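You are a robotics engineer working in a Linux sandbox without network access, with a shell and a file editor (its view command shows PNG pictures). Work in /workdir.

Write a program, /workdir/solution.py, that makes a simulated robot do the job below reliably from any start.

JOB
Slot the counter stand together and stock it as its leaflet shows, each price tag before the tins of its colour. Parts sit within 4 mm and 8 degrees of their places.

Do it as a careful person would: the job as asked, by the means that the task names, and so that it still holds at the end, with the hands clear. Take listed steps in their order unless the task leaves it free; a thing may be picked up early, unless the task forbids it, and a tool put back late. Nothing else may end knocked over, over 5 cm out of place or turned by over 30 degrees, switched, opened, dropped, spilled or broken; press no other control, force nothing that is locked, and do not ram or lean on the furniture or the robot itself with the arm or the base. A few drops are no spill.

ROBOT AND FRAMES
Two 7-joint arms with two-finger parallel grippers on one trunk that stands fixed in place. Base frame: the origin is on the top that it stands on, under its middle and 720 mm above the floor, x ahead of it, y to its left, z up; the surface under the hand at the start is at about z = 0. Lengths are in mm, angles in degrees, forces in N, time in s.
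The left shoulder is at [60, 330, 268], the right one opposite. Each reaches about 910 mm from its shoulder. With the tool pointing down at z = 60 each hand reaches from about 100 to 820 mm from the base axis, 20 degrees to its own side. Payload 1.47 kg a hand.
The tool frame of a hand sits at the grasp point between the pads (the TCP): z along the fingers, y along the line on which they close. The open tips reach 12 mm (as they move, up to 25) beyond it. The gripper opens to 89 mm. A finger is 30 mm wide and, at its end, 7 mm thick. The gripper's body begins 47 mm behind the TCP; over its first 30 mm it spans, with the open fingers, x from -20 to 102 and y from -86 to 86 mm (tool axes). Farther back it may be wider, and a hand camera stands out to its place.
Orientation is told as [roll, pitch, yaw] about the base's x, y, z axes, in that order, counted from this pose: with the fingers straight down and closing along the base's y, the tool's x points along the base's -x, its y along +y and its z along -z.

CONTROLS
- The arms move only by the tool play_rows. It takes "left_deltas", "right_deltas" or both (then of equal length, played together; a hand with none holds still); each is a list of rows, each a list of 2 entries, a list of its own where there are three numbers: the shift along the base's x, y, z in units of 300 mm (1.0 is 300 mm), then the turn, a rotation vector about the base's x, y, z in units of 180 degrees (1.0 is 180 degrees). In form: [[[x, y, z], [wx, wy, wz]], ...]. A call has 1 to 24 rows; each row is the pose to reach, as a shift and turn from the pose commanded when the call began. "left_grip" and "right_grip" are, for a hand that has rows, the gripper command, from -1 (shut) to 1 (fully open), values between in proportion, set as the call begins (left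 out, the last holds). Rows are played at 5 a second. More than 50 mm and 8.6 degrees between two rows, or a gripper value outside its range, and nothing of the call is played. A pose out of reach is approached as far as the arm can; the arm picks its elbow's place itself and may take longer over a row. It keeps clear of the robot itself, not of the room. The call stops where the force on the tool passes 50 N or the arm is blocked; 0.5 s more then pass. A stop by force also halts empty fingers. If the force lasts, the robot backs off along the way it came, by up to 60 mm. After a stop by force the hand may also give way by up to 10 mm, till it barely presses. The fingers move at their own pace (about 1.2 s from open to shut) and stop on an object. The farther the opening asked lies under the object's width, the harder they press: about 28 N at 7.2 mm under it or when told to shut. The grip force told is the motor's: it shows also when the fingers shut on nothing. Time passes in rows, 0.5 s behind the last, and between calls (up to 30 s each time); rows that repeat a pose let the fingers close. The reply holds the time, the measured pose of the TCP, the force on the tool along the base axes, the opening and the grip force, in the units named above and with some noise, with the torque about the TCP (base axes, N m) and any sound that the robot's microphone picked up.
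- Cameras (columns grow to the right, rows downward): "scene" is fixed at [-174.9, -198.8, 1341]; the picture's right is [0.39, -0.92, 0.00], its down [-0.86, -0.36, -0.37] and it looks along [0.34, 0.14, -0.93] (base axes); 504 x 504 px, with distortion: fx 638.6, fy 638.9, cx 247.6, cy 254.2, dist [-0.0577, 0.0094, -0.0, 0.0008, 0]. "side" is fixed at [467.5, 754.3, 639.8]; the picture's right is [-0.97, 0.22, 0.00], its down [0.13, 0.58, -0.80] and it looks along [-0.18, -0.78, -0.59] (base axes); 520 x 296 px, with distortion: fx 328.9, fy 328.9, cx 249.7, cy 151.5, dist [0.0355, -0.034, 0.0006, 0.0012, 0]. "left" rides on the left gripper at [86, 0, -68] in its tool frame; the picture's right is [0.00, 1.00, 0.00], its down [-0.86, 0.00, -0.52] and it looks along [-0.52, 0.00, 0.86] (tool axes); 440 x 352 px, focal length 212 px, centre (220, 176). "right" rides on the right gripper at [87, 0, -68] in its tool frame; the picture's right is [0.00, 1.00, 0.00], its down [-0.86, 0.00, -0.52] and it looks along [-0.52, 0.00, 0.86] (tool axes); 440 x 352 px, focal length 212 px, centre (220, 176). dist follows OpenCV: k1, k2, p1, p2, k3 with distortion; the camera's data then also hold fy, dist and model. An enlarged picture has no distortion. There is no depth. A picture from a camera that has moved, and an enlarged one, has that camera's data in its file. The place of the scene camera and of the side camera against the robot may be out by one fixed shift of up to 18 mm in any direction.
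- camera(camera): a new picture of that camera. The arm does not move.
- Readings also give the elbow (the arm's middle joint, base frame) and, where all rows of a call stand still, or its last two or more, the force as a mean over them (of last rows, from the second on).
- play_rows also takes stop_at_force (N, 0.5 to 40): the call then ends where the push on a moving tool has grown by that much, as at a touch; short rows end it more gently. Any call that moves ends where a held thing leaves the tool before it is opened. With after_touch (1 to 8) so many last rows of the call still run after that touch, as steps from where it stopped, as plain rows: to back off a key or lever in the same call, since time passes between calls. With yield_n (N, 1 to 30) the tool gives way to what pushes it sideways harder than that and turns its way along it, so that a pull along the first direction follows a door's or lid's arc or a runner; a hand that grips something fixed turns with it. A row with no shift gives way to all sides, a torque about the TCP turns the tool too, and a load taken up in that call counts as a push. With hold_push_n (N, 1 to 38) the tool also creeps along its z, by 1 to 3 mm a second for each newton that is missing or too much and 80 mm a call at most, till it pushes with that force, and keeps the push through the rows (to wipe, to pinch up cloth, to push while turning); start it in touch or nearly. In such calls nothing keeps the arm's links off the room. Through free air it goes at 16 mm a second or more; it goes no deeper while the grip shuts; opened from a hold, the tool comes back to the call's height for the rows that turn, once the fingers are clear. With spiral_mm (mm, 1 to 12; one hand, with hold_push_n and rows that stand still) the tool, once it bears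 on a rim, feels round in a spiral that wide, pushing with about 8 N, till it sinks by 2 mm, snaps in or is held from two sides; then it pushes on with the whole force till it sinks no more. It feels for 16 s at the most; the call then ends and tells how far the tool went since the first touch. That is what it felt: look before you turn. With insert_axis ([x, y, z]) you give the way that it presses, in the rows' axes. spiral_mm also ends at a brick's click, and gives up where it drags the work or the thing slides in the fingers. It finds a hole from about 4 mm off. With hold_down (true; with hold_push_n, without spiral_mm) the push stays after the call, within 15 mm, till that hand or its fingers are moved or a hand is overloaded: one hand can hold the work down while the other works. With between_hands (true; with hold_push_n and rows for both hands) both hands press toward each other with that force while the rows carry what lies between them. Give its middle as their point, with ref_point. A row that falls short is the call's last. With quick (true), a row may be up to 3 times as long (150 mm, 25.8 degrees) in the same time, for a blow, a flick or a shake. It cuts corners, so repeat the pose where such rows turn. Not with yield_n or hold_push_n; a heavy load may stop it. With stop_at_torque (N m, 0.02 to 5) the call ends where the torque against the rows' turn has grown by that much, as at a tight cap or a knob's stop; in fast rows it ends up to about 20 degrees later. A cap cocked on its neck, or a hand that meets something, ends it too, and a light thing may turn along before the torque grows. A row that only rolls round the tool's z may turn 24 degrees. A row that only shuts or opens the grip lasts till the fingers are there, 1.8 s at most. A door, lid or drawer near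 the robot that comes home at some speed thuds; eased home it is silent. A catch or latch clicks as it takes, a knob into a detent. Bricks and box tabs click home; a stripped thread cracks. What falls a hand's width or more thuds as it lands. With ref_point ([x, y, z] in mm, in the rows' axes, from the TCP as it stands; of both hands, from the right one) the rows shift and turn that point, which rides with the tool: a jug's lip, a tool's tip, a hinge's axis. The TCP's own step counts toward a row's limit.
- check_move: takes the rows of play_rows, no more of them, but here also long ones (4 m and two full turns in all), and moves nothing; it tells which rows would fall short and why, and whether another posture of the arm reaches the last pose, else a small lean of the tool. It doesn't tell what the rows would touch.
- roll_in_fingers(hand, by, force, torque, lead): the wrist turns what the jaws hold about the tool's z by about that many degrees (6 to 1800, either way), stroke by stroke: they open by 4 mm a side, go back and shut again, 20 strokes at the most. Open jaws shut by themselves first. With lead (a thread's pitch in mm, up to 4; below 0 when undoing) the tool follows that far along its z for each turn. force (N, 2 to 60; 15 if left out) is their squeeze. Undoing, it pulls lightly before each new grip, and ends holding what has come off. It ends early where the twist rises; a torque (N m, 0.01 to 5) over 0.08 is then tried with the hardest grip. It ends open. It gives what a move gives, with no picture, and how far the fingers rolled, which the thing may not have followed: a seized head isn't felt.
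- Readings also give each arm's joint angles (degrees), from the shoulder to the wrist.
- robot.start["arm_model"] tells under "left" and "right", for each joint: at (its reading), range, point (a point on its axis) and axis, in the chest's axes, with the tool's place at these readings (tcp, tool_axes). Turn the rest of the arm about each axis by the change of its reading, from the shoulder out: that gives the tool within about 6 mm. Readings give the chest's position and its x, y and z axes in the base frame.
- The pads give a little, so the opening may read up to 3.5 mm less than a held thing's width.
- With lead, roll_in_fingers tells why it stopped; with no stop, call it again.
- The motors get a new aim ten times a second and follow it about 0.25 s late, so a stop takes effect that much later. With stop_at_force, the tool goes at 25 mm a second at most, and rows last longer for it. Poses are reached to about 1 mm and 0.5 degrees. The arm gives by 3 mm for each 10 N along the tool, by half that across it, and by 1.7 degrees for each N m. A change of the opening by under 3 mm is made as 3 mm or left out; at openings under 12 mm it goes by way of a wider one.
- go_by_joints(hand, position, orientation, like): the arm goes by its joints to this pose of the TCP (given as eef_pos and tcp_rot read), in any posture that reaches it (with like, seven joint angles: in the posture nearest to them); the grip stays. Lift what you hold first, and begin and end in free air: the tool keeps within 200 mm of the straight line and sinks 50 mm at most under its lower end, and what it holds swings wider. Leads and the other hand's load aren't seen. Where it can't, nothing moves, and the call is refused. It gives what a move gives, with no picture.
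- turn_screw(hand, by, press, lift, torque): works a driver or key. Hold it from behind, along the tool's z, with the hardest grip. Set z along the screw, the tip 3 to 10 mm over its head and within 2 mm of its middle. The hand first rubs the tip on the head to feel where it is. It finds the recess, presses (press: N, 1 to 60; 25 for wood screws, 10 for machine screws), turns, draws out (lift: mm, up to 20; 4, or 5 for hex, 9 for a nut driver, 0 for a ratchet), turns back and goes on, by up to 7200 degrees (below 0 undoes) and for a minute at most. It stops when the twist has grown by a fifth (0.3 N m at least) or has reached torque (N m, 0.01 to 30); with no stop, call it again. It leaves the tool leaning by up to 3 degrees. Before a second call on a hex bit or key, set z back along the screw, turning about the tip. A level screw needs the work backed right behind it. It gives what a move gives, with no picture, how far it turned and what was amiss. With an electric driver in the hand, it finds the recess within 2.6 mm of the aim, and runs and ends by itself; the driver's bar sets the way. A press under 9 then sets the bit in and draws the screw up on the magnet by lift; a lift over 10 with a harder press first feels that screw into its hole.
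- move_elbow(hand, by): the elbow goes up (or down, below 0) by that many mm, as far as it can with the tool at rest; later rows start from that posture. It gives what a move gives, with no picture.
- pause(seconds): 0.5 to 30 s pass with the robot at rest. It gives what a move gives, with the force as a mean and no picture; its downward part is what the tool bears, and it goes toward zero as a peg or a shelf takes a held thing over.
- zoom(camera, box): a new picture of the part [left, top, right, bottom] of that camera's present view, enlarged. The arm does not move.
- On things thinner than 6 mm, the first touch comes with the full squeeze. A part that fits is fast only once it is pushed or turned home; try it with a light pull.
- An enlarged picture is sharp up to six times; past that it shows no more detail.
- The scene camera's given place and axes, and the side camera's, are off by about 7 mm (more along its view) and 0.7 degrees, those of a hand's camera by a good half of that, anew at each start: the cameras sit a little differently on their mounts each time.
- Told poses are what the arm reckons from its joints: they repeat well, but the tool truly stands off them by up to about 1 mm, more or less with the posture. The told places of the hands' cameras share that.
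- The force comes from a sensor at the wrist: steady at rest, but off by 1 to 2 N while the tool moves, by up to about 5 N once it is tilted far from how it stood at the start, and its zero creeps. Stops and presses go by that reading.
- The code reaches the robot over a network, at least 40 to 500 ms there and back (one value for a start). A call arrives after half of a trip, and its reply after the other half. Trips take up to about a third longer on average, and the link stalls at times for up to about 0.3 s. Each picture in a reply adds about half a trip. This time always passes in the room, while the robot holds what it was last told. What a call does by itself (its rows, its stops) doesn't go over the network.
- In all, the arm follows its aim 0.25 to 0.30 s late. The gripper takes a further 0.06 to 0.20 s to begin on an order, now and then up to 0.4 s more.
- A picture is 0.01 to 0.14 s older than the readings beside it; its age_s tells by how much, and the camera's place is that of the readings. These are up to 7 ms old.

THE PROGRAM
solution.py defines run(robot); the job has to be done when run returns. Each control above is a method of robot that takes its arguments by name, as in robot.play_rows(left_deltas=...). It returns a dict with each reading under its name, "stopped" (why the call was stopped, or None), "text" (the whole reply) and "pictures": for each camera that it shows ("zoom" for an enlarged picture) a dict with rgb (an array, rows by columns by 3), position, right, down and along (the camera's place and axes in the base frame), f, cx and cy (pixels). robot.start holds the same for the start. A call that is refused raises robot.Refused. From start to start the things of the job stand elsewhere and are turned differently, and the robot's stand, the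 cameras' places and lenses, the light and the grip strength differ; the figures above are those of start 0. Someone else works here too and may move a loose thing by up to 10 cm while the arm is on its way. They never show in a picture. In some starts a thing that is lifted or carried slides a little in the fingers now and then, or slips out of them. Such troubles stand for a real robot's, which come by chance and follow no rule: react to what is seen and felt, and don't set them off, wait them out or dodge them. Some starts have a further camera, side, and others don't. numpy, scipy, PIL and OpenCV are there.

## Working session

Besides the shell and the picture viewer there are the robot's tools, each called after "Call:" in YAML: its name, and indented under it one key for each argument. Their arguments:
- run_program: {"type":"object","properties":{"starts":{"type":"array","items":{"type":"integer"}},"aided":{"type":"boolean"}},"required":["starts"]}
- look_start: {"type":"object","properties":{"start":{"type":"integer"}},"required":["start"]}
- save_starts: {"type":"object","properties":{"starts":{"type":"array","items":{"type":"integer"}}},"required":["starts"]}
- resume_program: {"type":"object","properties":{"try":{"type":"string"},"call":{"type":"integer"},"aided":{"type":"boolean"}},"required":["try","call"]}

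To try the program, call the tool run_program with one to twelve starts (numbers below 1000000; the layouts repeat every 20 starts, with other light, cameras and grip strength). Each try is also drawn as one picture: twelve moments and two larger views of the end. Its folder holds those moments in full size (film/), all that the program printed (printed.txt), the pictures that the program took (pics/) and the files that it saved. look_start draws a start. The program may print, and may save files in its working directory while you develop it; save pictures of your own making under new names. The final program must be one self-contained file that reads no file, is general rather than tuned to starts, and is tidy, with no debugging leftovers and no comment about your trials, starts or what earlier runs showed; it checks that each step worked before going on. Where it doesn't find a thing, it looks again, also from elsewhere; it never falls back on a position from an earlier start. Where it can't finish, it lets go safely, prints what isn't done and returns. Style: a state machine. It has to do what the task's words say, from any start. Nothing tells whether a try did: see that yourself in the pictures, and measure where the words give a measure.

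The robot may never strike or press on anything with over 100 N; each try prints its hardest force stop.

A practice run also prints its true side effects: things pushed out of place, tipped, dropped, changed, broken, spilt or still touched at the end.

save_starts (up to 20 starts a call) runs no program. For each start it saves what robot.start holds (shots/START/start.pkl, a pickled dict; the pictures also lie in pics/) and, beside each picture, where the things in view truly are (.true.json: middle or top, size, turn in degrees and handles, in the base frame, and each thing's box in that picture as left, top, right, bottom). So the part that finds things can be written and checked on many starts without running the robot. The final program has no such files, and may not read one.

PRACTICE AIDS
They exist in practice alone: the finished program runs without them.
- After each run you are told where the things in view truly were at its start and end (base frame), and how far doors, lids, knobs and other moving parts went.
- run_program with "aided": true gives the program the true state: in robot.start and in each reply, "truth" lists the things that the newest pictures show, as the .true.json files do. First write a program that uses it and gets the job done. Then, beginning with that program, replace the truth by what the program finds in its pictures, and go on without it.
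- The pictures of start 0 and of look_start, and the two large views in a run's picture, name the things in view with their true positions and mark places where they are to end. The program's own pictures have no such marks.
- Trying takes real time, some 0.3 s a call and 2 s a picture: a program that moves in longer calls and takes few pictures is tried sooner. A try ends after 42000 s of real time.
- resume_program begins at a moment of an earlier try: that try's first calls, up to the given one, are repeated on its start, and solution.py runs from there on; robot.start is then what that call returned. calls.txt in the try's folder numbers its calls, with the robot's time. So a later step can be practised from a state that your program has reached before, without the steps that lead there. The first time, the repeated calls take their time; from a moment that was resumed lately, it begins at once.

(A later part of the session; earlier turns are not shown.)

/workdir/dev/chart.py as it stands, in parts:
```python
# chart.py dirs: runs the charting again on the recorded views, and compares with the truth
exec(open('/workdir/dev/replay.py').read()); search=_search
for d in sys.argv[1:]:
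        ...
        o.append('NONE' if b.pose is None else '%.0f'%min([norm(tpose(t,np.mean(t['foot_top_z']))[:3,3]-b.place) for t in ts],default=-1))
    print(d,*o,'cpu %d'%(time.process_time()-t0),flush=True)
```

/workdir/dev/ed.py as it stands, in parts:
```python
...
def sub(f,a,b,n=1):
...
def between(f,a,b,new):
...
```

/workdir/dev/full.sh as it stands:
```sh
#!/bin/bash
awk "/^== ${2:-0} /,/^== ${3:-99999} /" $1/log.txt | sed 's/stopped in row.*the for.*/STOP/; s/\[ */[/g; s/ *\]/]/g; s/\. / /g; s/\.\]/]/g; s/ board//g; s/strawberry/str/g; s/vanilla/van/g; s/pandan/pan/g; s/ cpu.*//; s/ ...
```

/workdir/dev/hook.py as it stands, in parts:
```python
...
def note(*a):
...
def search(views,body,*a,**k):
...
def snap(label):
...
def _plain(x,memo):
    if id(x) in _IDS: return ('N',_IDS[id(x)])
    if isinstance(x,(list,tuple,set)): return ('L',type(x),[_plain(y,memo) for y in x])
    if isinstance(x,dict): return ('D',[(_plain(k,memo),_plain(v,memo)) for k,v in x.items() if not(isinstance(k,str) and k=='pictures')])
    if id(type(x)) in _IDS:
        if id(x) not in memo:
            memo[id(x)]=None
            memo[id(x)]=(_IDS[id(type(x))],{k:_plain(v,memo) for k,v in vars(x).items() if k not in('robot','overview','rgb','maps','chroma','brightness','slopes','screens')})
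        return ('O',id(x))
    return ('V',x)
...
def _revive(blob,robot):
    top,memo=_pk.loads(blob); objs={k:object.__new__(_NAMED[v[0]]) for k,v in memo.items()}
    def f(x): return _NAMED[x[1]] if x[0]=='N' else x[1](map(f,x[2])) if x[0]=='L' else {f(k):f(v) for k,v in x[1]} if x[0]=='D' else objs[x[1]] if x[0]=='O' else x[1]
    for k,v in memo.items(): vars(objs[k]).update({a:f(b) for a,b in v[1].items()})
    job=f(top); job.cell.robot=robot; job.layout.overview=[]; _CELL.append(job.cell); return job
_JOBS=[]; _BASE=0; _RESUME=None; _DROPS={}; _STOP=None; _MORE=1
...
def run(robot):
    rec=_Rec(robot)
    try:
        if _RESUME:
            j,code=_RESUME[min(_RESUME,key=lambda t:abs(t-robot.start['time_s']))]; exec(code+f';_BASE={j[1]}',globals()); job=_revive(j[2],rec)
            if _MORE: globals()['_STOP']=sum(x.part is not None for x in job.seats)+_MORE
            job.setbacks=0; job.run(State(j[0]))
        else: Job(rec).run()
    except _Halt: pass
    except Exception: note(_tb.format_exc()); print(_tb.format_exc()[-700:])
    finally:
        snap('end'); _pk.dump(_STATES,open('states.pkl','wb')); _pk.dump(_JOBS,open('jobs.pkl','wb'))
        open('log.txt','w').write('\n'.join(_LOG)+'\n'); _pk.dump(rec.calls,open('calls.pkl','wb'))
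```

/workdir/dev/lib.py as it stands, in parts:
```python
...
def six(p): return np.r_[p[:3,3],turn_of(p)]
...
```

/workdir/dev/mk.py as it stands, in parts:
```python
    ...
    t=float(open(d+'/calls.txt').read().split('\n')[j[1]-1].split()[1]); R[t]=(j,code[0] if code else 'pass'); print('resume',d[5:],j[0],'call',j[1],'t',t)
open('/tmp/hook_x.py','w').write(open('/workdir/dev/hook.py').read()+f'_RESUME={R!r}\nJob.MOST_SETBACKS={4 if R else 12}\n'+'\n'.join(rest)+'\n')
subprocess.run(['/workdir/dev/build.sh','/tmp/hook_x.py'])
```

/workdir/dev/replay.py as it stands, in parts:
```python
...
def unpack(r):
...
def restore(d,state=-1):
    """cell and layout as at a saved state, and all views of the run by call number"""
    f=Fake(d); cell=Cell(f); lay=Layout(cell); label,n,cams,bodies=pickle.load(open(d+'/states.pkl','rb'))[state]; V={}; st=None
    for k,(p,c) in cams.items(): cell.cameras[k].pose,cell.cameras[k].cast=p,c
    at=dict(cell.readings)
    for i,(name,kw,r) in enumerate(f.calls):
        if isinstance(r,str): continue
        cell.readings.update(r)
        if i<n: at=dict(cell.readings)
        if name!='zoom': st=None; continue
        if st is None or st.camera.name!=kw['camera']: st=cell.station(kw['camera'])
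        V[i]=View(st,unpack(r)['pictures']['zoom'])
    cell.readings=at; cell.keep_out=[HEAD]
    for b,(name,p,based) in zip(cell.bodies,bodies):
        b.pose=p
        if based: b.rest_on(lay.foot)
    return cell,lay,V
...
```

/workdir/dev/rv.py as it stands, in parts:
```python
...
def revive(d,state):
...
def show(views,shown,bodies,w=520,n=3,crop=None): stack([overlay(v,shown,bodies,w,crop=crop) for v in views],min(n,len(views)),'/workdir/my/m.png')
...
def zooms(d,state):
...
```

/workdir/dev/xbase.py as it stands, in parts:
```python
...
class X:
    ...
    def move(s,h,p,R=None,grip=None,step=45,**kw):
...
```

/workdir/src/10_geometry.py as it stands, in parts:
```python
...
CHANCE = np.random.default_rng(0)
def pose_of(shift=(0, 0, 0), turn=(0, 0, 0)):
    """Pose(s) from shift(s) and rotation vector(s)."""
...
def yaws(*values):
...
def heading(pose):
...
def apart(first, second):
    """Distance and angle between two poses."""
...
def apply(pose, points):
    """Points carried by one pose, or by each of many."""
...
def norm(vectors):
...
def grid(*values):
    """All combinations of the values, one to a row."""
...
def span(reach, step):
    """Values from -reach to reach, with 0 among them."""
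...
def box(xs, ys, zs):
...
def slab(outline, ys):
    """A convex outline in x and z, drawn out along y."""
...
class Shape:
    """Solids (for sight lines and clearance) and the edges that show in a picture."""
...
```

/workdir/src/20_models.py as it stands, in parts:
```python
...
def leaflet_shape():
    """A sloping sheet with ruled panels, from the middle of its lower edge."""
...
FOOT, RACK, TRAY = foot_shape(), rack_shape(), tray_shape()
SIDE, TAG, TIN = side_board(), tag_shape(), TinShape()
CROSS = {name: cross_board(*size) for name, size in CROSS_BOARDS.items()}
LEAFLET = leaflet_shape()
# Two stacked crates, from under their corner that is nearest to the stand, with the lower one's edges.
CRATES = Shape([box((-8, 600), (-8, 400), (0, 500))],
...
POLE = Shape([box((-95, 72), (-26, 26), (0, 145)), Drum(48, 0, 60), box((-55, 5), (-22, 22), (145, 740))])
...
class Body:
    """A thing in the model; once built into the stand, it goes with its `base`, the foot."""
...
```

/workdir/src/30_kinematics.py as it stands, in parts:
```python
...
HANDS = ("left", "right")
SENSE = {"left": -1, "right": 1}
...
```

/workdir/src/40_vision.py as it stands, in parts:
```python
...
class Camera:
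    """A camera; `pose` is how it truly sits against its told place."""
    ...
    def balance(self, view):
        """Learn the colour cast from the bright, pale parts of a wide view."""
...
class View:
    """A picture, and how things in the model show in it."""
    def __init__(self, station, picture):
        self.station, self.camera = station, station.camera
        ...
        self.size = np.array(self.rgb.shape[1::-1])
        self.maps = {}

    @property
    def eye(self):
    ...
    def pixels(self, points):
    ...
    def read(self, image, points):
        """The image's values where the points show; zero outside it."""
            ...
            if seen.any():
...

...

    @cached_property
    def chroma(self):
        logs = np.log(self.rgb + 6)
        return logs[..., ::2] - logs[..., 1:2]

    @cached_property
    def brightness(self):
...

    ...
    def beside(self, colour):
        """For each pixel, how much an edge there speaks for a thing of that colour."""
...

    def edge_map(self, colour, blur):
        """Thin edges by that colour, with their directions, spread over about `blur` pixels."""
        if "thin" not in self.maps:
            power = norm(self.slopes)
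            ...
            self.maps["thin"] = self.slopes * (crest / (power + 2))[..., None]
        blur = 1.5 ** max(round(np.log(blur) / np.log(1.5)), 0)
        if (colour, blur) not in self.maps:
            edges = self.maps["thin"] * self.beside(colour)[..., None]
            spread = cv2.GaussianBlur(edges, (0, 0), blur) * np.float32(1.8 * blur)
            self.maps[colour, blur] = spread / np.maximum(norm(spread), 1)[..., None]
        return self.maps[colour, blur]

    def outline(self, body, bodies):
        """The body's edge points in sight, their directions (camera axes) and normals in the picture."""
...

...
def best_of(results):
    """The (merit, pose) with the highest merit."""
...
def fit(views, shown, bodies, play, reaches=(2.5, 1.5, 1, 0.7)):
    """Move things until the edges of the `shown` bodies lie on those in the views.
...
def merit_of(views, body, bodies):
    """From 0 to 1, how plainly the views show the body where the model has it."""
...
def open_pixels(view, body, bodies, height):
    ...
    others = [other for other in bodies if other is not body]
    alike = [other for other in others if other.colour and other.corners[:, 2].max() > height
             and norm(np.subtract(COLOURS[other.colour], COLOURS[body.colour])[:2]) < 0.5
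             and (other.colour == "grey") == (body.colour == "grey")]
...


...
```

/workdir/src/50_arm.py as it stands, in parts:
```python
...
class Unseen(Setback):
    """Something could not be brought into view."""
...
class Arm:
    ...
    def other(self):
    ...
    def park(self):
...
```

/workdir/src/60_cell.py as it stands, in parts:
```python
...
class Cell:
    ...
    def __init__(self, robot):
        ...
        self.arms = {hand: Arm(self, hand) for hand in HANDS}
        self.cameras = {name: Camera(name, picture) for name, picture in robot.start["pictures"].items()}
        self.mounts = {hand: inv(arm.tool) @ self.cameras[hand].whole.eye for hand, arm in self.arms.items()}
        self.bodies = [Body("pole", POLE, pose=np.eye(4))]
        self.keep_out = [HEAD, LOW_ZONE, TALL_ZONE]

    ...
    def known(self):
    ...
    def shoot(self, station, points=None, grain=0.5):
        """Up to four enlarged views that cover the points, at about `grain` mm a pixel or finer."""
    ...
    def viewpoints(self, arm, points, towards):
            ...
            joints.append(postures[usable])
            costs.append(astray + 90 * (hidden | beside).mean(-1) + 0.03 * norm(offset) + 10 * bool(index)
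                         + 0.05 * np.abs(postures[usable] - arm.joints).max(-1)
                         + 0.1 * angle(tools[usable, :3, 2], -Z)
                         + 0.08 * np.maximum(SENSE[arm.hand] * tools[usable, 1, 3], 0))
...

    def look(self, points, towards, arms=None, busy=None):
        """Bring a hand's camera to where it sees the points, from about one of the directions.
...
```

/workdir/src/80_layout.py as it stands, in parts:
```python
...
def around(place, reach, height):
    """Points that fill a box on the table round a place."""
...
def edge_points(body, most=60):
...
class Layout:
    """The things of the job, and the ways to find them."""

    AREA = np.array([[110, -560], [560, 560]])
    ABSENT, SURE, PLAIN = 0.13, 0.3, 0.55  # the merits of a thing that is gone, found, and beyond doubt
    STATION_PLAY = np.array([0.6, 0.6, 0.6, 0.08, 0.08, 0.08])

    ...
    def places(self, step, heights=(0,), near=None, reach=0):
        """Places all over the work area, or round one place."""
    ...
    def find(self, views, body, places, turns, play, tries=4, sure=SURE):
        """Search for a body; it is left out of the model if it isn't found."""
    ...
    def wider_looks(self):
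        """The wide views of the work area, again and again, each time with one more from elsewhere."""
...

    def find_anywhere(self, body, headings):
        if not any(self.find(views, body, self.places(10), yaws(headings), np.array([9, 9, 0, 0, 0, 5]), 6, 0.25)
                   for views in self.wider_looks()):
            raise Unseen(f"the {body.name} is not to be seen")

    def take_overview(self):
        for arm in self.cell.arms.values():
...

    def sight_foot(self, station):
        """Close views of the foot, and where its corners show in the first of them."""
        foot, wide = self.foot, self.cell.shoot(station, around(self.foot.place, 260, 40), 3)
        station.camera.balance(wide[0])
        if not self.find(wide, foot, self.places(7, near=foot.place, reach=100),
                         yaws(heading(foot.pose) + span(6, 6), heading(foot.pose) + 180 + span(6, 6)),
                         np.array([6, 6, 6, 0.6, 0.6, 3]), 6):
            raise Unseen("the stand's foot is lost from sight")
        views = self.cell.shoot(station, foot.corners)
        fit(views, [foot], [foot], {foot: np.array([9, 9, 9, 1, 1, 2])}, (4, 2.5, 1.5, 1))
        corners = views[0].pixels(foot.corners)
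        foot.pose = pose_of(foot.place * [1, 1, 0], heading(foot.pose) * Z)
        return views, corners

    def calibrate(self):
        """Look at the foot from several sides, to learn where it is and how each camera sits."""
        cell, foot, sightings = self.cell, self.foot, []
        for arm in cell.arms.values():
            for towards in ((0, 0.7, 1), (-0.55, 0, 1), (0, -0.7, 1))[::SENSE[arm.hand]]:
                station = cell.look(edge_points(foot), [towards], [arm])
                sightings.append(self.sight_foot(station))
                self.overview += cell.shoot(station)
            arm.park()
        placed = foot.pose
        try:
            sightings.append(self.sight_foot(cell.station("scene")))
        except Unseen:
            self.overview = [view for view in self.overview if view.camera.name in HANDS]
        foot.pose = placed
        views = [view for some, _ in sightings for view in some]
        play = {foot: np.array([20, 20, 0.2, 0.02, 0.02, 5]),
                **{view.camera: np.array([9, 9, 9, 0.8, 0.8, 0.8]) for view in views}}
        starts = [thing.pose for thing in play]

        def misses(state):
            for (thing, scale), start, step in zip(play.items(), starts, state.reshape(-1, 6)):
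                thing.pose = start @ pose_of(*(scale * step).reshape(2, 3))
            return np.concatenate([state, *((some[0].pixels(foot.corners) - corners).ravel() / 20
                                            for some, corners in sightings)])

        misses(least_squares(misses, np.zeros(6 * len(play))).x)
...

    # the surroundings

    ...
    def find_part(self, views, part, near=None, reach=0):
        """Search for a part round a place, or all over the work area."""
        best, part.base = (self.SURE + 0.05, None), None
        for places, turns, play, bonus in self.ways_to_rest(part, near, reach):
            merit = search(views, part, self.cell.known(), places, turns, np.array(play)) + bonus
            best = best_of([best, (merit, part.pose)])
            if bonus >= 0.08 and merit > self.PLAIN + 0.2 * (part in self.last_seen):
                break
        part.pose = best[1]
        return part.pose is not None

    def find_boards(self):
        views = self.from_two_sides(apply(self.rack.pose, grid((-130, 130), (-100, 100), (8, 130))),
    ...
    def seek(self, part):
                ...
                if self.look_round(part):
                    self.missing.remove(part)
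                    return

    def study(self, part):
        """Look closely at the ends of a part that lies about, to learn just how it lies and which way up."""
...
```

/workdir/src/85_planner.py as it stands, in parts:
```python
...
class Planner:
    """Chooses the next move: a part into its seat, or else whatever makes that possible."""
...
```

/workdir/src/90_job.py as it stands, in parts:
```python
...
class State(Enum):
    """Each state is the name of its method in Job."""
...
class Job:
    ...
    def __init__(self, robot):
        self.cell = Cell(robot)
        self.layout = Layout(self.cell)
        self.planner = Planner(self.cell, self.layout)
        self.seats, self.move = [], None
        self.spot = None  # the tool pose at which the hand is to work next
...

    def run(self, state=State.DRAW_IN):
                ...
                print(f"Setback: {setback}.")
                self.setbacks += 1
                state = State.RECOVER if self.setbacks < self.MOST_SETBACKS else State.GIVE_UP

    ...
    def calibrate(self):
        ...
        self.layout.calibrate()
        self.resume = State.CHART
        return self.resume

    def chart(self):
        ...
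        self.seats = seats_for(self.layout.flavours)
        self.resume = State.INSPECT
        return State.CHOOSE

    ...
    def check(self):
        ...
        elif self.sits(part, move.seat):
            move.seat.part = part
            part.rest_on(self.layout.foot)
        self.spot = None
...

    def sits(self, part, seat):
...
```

View /workdir/my/m.png

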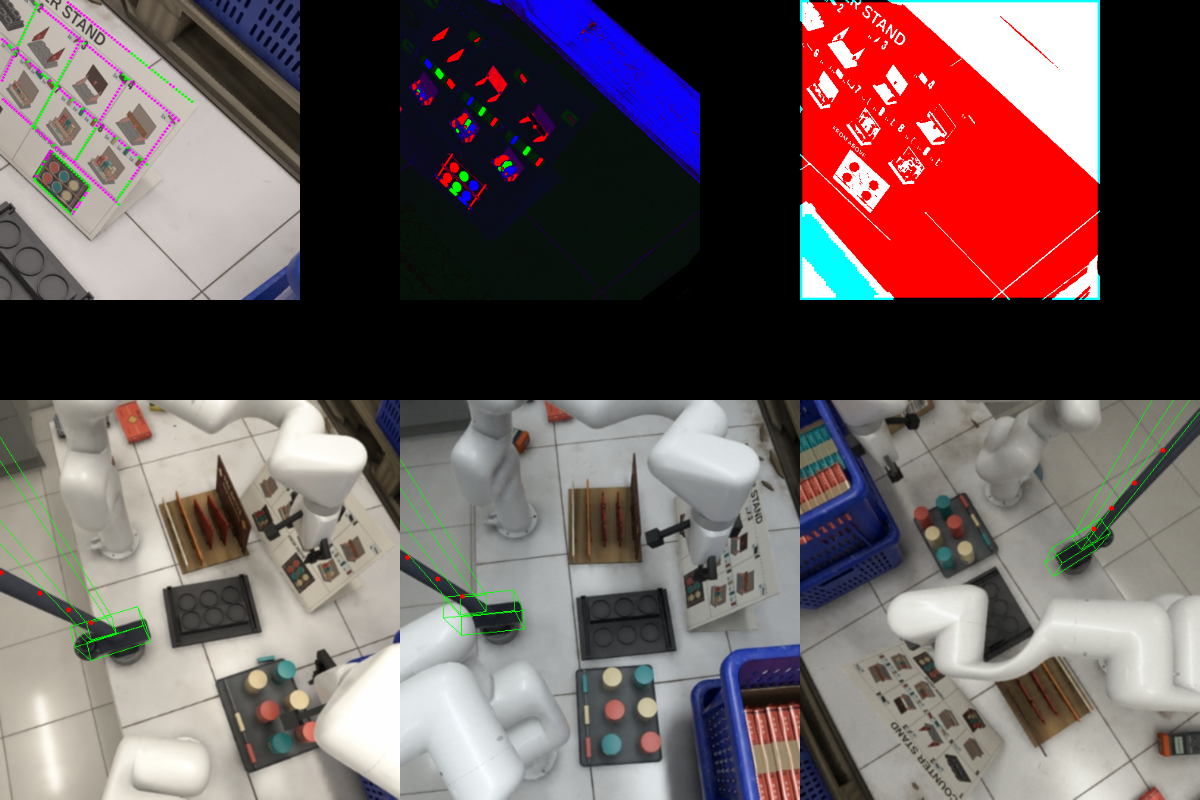

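```bash
cd /workdir && dev/full.sh runs/031_start51 12 15 140 | grep -v zoom | cut -c1-120; python3 - <<'E'
exec(open('/workdir/dev/rv.py').read())
d='runs/031_start51'
for s in (13,14,15):
    job,cell,lay,V=revive(d,s); print(s,[(p.name[:3],None if p.pose is None else six(p.pose).round().astype(int).tolist()) for p in lay.parts if p in lay.last_seen or p in lay.boards or p in lay.tags],len(cell.keep_out))
job,cell,lay,V=revive(d,13); 
job,cell,lay2,V=revive(d,14); vs=[V[k] for k in zooms(d,13)]
show(vs,[p for p in lay.parts if p.pose is not None],cell.known(),700)
E
```

```text
== 12 choose t 274.20 
MOVE header left cost 82 [354.8 323.6 86 0 0 -93.2] -> [360.9 431.4 86 0 0 -93.2] grip [0 0 64.6 0 0 -180]
== 13 reach t 274.20 header
# 123 play l t 281.80 [260.9 64.9 281.7] [-41.9 -4.1 3.8] F [0.3 0.1 0.4] gap 13.20 [41 -56 -2 164 37 44 -159] 
# 124 go_b l t 285.00 [355 323.2 205.4] [-0.1 -0.1 86.7] F [-0.4 -0.1 0.4] gap 13.20 [0 -34 1 151 1 63 -92] 
== 14 choose t 285.00 
# 126 play l t 287.00 [354.6 322.8 225.3] [-0.1 -0.1 86.7] F [-0.2 0.2 -0.1] gap 13.20 [0 -35 1 149 1 66 -92] 
# 127 play r t 289.10 [313.8 -104 233.1] [-0.1 0 -177.7] F [0.4 0 -0.4] gap 12.80 [40 -26 1 141 1 65 39] 
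# 128 go_b l t 294.10 [354.3 322.9 275.2] [-0.2 -0.1 86.8] F [-0.2 0.1 0.3] gap 13.20 [2 -37 0 142 0 75 -92] 
# 129 go_b l t 296.20 [277.2 388.8 252.9] [6.6 47.3 104.1] F [-0.1 0.2 -0.1] gap 13.20 [-50 -27 -1 145 31 99 -135] 
# 134 go_b l t 303.60 [304.6 287.1 256.2] [22.7 14 93.8] F [-0.2 0.1 0.3] gap 13.20 [-4 -26 0 137 13 93 -94] 
# 135 go_b l t 306.40 [296.2 126.9 296.2] [5.1 -9.5 80.4] F [0.3 0.2 0.3] gap 13.20 [43 -24 1 128 -4 86 -54] 
 follow stand foot 0.68 [-0.2 -0.2 0 0 0 0.1] [85 95 69]
search stand foot 8 merit 0.68 [322.5 2.2 0 0 0 92.3] [86 95 69.7]
search van tin 8 merit 0.16 [284.6 234.5 37.6 -2 -2.8 -86.3] [23.1 75 99.3]
search van tin 8 merit 0.44 [317.1 295.1 46.8 0.6 -0.1 -90] [39.3 80.6 143.1]
search van tin 8 merit 0.06 [117.4 332.7 25.3 93 0.3 91.2] [29 5.9 64.6]
search van tin 8 merit 0.27 [308.3 318.9 27 89.8 30 87] [42.5 85.3 101.4]
search van tin 8 merit 0.43 [253 305.4 62.8 -98.1 25 85.6] [43.4 76.7 230.6]
!! SETBACK there is no way to take the side
== 15 recover t 306.40 header
13 [('hea', [355, 324, 86, 0, 0, -93]), ('sid', [311, 326, 65, 0, 0, -93]), ('sid', [327, -102, 69, 0, 0, -178]), ('mid', [223, 331, 32, -1, 0, -93]), ('fro', [179, 334, 29, 0, 0, -93]), ('str', [165, -359, 25, 0, 0, -89]), ('pan', [145, -138, 10, 64, 1, 53]), ('van', [163, -282, 25, -2, 0, -89])] 1
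14 [('hea', [355, 324, 86, 0, 0, -93]), ('sid', [311, 326, 65, 0, 0, -93]), ('sid', [327, -102, 69, 0, 0, -178]), ('mid', [223, 331, 32, -1, 0, -93]), ('fro', [179, 334, 29, 0, 0, -93]), ('van', None), ('str', [165, -359, 25, 0, 0, -89]), ('pan', [145, -138, 10, 64, 1, 53]), ('van', [163, -282, 25, -2, 0, -89])] 2
15 [('hea', [355, 324, 86, 0, 0, -93]), ('sid', [311, 326, 65, 0, 0, -93]), ('sid', [327, -103, 69, 0, 0, -178]), ('mid', [223, 331, 32, -1, 0, -93]), ('fro', [179, 334, 29, 0, 0, -93]), ('van', [317, 295, 47, 1, 0, -90]), ('str', [165, -359, 25, 0, 0, -89]), ('pan', [145, -138, 10, 64, 1, 53]), ('van', [163, -282, 25, -2, 0, -89])] 1
```

View /workdir/my/m.png

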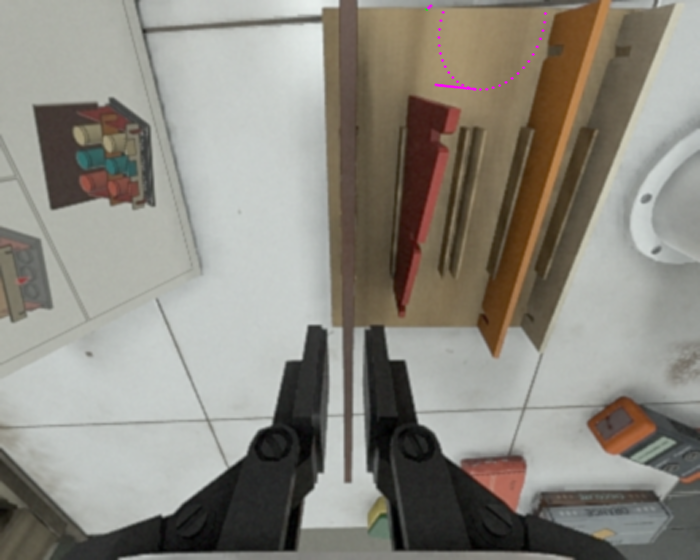

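```bash
cd /workdir && cat runs/0{14,15,21,31}*/log.txt | grep "^search" | awk '{k=$2" "$3; if($2=="tray"){n=$3;m=$5}else{n=$4;m=$6}; k=($3=="tin"||$3=="tag")?$3:$2; k=k" "(n>8?"ov":n); a[k]=a[k]" "int(m*100)} END{for(k in a) print k":"a[k]}' | sort | cut -c1-330; grep -n "^POLE" -A2 src/20_models.py; sed -n 76,125p src/30_kinematics.py
```

```text
board 8: 46
board ov: 44 46 47 46 46 47 48
front 8: 63 68 71 64 68 69 65
header 8: 66 68 73 67 68 71 60 51 52 7 52 52
middle 8: 68 73 71 65 76 73 45
side 8: 63 61 64 62 70 68 63 66 67 64 65 65 52 53
stand 1: 57 55 55 56 56 56 56 56 59 53 55 54 56 59 55 57 56 54 56 56 59 51 52 51 52 51 51 51 51 51 52 51 51 51 52 51 51 51 51 51 50 51 51 51 51 51 51 51 51 51 52 51 51 51 52 51 51 51 56 55 55 57 55 56 54 56 55 55 57 56 57 55 56 56 56 55 55 56 60 57 55 54 52 55 38 55 56 55 55 56 56 59 56 11 8 11 12 12 12 10 12 11 12 13
stand 4: 61 63 63 56 56 63 60 61 33 32 33 32 32 34 34 33 34 33 33 32
stand 8: 68
tag ov: 65 61 59 63 64 4 34 56 59 65 65 4 25 56 57 66 11 30 68 68 61 66 66 59 66 65 4 28 60 60 67 12 32 57 65 55
tin 8: 16 44 6 27 43
tin ov: 49 61 61 50 56 52 45 21 56 59 50 54 43 24 47 60 61 48 59 49 50 60 60 51 61 52 45 24 63 60 45 20 56 55 42 50 56 56 46 49 55 44 24 52 62 56 46 15 60 28 18
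tray ov: 55 54 56 60 55 57 56
131:POLE = Shape([box((-95, 72), (-26, 26), (0, 145)), Drum(48, 0, 60), box((-55, 5), (-22, 22), (145, 740))])
132-HEAD = Shape([box((-130, 90), (-90, 90), (740, 1000))])
133-# Where low things and tall things may stand, as long as they haven't been seen.
    good &= norm(link_poses(hand, joints)[-1][:, :3, 3] - tools[:, :3, 3]) < 1
    joints[~good] = np.nan
    return joints


def tip_reach(gap):
    """How far the finger tips stand beyond the TCP at this opening."""
    return np.sqrt(54.7**2 - (gap / 2 - 9.5) ** 2) - 29.7


HOUSING = Shape([Solid(np.vstack([grid((-20, 31), (-46, 46), [-44]), grid((-23, 34), (-52, 52), [-58]),
                                  grid((-38, 38), (-46, 46), [-150])])),
                 box((-55, -28), (-18, 18), (-118, -78))], step=6)
CAMERA_CASE = Shape([slab([(72, -78), (95, -64), (108, -84), (85, -97)], (-15, 15)),
                     slab([(34, -112), (34, -124), (84, -92), (79, -82)], (-6, 6))], step=6)


@lru_cache(maxsize=None)
def fingers(gap):
    tip, inner = tip_reach(gap), gap / 2
    knuckle_y = np.interp(gap, (0, 45, 89), (51, 70, 85))
    knuckle_z = np.interp(gap, (0, 22, 67, 89), (-33, -37, -53, -63))
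    plate = [(-16, tip - 39), (-16, tip - 3), (-13, tip), (13, tip), (16, tip - 3), (16, tip - 39)]
    joint = [(inner + 2, tip - 39), (inner + 15, tip - 40), (inner + 16, tip - 50),
             (inner / 2 + 22, -48), (inner / 2 + 8, -48)]
    knuckle = [(inner + 14, tip - 42), (knuckle_y, knuckle_z), (knuckle_y, knuckle_z - 6),
               (48, knuckle_z - 26), (inner + 14, -48)]
    solids = []
    for side in (-1, 1):
        solids += [slab(plate, (side * inner, side * (inner + 6))),
                   box((-8.3, 8.3), (side * (inner + 6), side * (inner + 12.5)), (tip - 40, tip - 7.5)),
                   Solid([(x, side * y, z) for y, z in joint for x in (-16, 16)]),
                   Solid([(x, side * y, z) for y, z in knuckle for x in (-8, 8)])]
    return Shape(solids, step=2.5)


@lru_cache(maxsize=None)
def gripper_balls(gap):
    """Small balls that cover the gripper's surface."""
    middles, radii = [], []
    for shape, cell, radius in ((fingers(gap), 4, 0.5), (HOUSING, 9, 3), (CAMERA_CASE, 9, 4)):
        _, kept = np.unique(np.floor(shape.feelers / cell), axis=0, return_index=True)
        middles.append(shape.feelers[kept])
        radii.append(np.full(len(kept), radius))
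    return np.vstack(middles), np.concatenate(radii)
```

```bash
cd /workdir && cat > /tmp/e.py <<'E'
exec(open('dev/ed.py').read())
v='40_vision.py'; l='80_layout.py'; m='20_models.py'; j='90_job.py'; c='60_cell.py'
sub(v,"if other.colour and other.corners[:, 2].max() > height\n","if other.colour and (other.shape is not RACK or body.shape in (TIN, TAG))\n")
sub(m,", box((-55, 5), (-22, 22), (145, 740))])",",\n              slab([(-65, 145), (-5, 145), (-115, 700), (-175, 700)], (-22, 22))])")
sub(m,"HEAD = Shape([box((-130, 90), (-90, 90), (740, 1000))])","HEAD = Shape([box((-200, 90), (-90, 90), (700, 1000))])")
sub(v,"        self.maps = {}\n","        self.maps, self.edge_maps = {}, {}\n")
between(v,'        if "thin" not in self.maps:','    def outline(','''        blur = 1.5 ** max(round(np.log(blur) / np.log(1.5)), 0)
        if (colour, blur) not in self.edge_maps:
            self.edge_maps = {key: edges for key, edges in self.edge_maps.items() if key[0] == colour}
            spread = cv2.GaussianBlur(self.crests * self.beside(colour)[..., None], (0, 0), blur) * np.float32(1.8 * blur)
            self.edge_maps[colour, blur] = np.float16(spread / np.maximum(norm(spread), 1)[..., None])
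        return self.edge_maps[colour, blur]

''')
sub(v,'''    def edge_map(self''','''    @cached_property
    def crests(self):
        power = norm(self.slopes)
        return self.slopes * ((power / (cv2.dilate(power, np.ones((3, 3))) + 1e-6)) ** 3 / (power + 2))[..., None]

    def edge_map(self''')
sub('/workdir/dev/hook.py',"'maps','chroma'","'maps','edge_maps','crests','chroma'")
# finding
sub(l,'''        best, part.base = (self.SURE + 0.05, None), None
''','''        results, part.base = [(0, None)], None
''')
between(l,"            merit = search(views, part, self.cell.known(), places, turns","        return part.pose is not None\n\n    def find_boards",'''            merit = search(views, part, self.cell.known(), places, turns, np.array(play))
            if merit > self.FOUND:
                results.append((merit + bonus, part.pose))
            if bonus >= 0.08 and merit + bonus > self.PLAIN + 0.2 * (part in self.last_seen):
                break
        part.pose = best_of(results)[1]
''')
sub(l,"    ABSENT, SURE, PLAIN = 0.13, 0.3, 0.55  # the merits of a thing that is gone, found, and beyond doubt\n",
"    # The merits of a thing that is gone, that is where it should be, that a search may take, and beyond doubt.\n    ABSENT, SURE, FOUND, PLAIN = 0.13, 0.3, 0.37, 0.55\n")
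between(l,"    def find_anywhere(","    def take_overview",'''    def find_anywhere(self, body, headings):
        if not any(self.find(views, body, self.places(10), yaws(headings), np.array([9, 9, 0, 0, 0, 5]), 6,
                             max(0.42 - 0.04 * looks, self.SURE)) for looks, views in enumerate(self.wider_looks())):
            raise Unseen(f"the {body.name} is not to be seen")

''')
between(l,"    def sight_foot(","    # the surroundings",'''    def sight_foot(self, station):
        """Close views of the foot, where its corners show in the first, and how much better it fits turned about."""
        foot, start, results = self.foot, self.foot.pose, []
        wide = self.cell.shoot(station, around(foot.place, 260, 40), 3)
        station.camera.balance(wide[0])
        for turn in (0, 180):
            merit = search(wide, foot, self.cell.known(), self.places(7, near=start[:3, 3], reach=100),
                           yaws(heading(start) + turn + span(6, 6)), np.array([6, 6, 6, 0.6, 0.6, 3]))
            results.append((merit, foot.pose))
        merit, foot.pose = best_of(results)
        if merit < self.SURE:
            foot.pose = start
            return []
        views, turned = self.cell.shoot(station, foot.corners), results[1][0] - results[0][0]
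        fit(views, [foot], [foot], {foot: np.array([9, 9, 9, 1, 1, 2])}, (4, 2.5, 1.5, 1))
        foot.pose = foot.pose @ pose_of(turn=180 * (turned > 0) * Z)
        corners = views[0].pixels(apply(foot.pose, FOOT_BOX))
        foot.pose = pose_of(foot.place * [1, 1, 0], heading(foot.pose) * Z)
        return [(views, corners, turned)]

    def calibrate(self):
        """Look at the foot from several sides, to learn where it is and how each camera sits."""
        cell, foot = self.cell, self.foot
        sightings = self.sight_foot(cell.station("scene"))
        if not sightings:
            self.overview = [view for view in self.overview if view.camera.name in HANDS]
        for arm in cell.arms.values():
            for towards in ((0, 0.7, 1), (-0.55, 0, 1), (0, -0.7, 1))[::SENSE[arm.hand]]:
                station = cell.look(edge_points(foot), [towards], [arm])
                sightings += self.sight_foot(station)
                self.overview += cell.shoot(station)
                if not sightings:
                    raise Unseen("the stand's foot is lost from sight")
            arm.park()
        views = [view for some, _, _ in sightings for view in some]
        play = {foot: np.array([20, 20, 0.2, 0.02, 0.02, 5]),
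                **{view.camera: np.array([9, 9, 9, 0.8, 0.8, 0.8]) for view in views}}
        starts = [thing.pose for thing in play]

        def misses(state):
            for (thing, scale), start, step in zip(play.items(), starts, state.reshape(-1, 6)):
                thing.pose = start @ pose_of(*(scale * step).reshape(2, 3))
            return np.concatenate([state, *((some[0].pixels(apply(foot.pose, FOOT_BOX)) - corners).ravel() / 8
                                            for some, corners, _ in sightings)])

        misses(least_squares(misses, np.zeros(6 * len(play)), loss="soft_l1").x)
        foot.pose = foot.pose @ pose_of(turn=180 * (sum(turned for _, _, turned in sightings) > 0) * Z)
        fit(views, [foot], [foot], {**play, **{view.station: self.STATION_PLAY for view in views}})
        agreed = [some[0].camera.name for some, _, _ in sightings if merit_of(some, foot, [foot]) > self.FOUND]
        if min(map(agreed.count, HANDS)) < 2 or max(apart(np.eye(4), cell.cameras[hand].pose)[1] for hand in HANDS) > 3:
            raise Unseen("the views of the stand's foot don't agree")

''')
sub(m,"LEAFLET = leaflet_shape()\n","LEAFLET, FOOT_BOX = leaflet_shape(), grid(*zip(FOOT.low, FOOT.high))\n")
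# a fresh start
sub(c,'''        self.cameras = {name: Camera(name, picture) for name, picture in robot.start["pictures"].items()}
''','''        self.whim = 0  # how much chance has a say in where to look from
        self.forget()
''')
sub(c,'''        self.bodies = [Body("pole", POLE, pose=np.eye(4))]
''','''
    def forget(self):
        """Know nothing but the robot, and its cameras as they are told."""
        self.cameras = {name: Camera(name, picture) for name, picture in self.robot.start["pictures"].items()}
        self.bodies = [Body("pole", POLE, pose=np.eye(4))]
''')
sub(c,"+ 0.03 * norm(offset) + 10 * bool(index)\n","+ 0.03 * norm(offset) + 10 * bool(index)\n                         + self.whim * CHANCE.random()\n")
sub(j,'''        self.layout = Layout(self.cell)
        self.planner = Planner(self.cell, self.layout)
''','''        self.layout = self.planner = None
''')
sub(j,'''    def calibrate(self):
''','''    def calibrate(self):
        self.cell.forget()
        self.layout = Layout(self.cell)
        self.planner = Planner(self.cell, self.layout)
''')
sub(j,'''        self.resume = State.CHART
        return self.resume
''','''        return State.CHART
''')
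sub(j,"        self.resume = State.INSPECT\n","        self.resume, self.cell.whim, self.layout.overview = State.INSPECT, 0, []\n")
sub(j,"                self.setbacks += 1\n","                self.setbacks, self.cell.whim = self.setbacks + 1, min(self.cell.whim + 12, 48)\n")
sub(j,"            move.seat.part = part\n","            move.seat.part, self.cell.whim = part, 0\n")
sub(l,"                    self.missing.remove(part)\n                    return\n","                    self.missing.remove(part)\n                    break\n        self.overview = []\n")
sub('/workdir/dev/hook.py',"job.cell.robot=robot; job.layout.overview=[];","job.cell.robot=robot; job.cell.whim=getattr(job.cell,'whim',0); job.layout and setattr(job.layout,'overview',[]);")
sub('/workdir/dev/hook.py',"        snap('end');","        import resource; note('rss',resource.getrusage(0).ru_maxrss//1000,'cpu',int(_tm.process_time()))\n        snap('end');")
sub('/workdir/dev/chart.py',"'cpu %d'%(time.process_time()-t0)","'cpu %d'%(time.process_time()-t0),'rss',__import__('resource').getrusage(0).ru_maxrss//1000")
sub('/workdir/dev/replay.py',"V[i]=View(st,unpack(r)['pictures']['zoom'])","V[i]=View(st,unpack(r)['pictures']['zoom']) if i<n+30 else None")
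E
python3 /tmp/e.py; sed -n 5,22p src/60_cell.py; python3 - <<'E'
exec(open('/workdir/dev/lib.py').read())
E
(OMP_NUM_THREADS=1 python3 dev/chart.py runs/031_start51 runs/015_start4 & OMP_NUM_THREADS=1 python3 dev/chart.py runs/021_start23; wait)
```

```text
    def __init__(self, robot):
        self.robot, self.readings = robot, dict(robot.start)
        self.arms = {hand: Arm(self, hand) for hand in HANDS}
        self.whim = 0  # how much chance has a say in where to look from
        self.forget()
        self.mounts = {hand: inv(arm.tool) @ self.cameras[hand].whole.eye for hand, arm in self.arms.items()}

    def forget(self):
        """Know nothing but the robot, and its cameras as they are told."""
        self.cameras = {name: Camera(name, picture) for name, picture in self.robot.start["pictures"].items()}
        self.bodies = [Body("pole", POLE, pose=np.eye(4))]
        self.keep_out = [HEAD, LOW_ZONE, TALL_ZONE]

    def call(self, control, **arguments):
        try:
            reply = getattr(self.robot, control)(**arguments)
        except self.robot.Refused as refusal:
runs/031_start51 1 1 1 1 15 1 1 0 1 1 0 1 1 0 cpu 88 rss 813
runs/021_start23 1 0 1 1 1 1 1 1 1 1 1 1 0 1 cpu 108 rss 861
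runs/015_start4 1 1 1 2 2 1 1 1 1 1 1 2 0 1 cpu 92 rss 896
```

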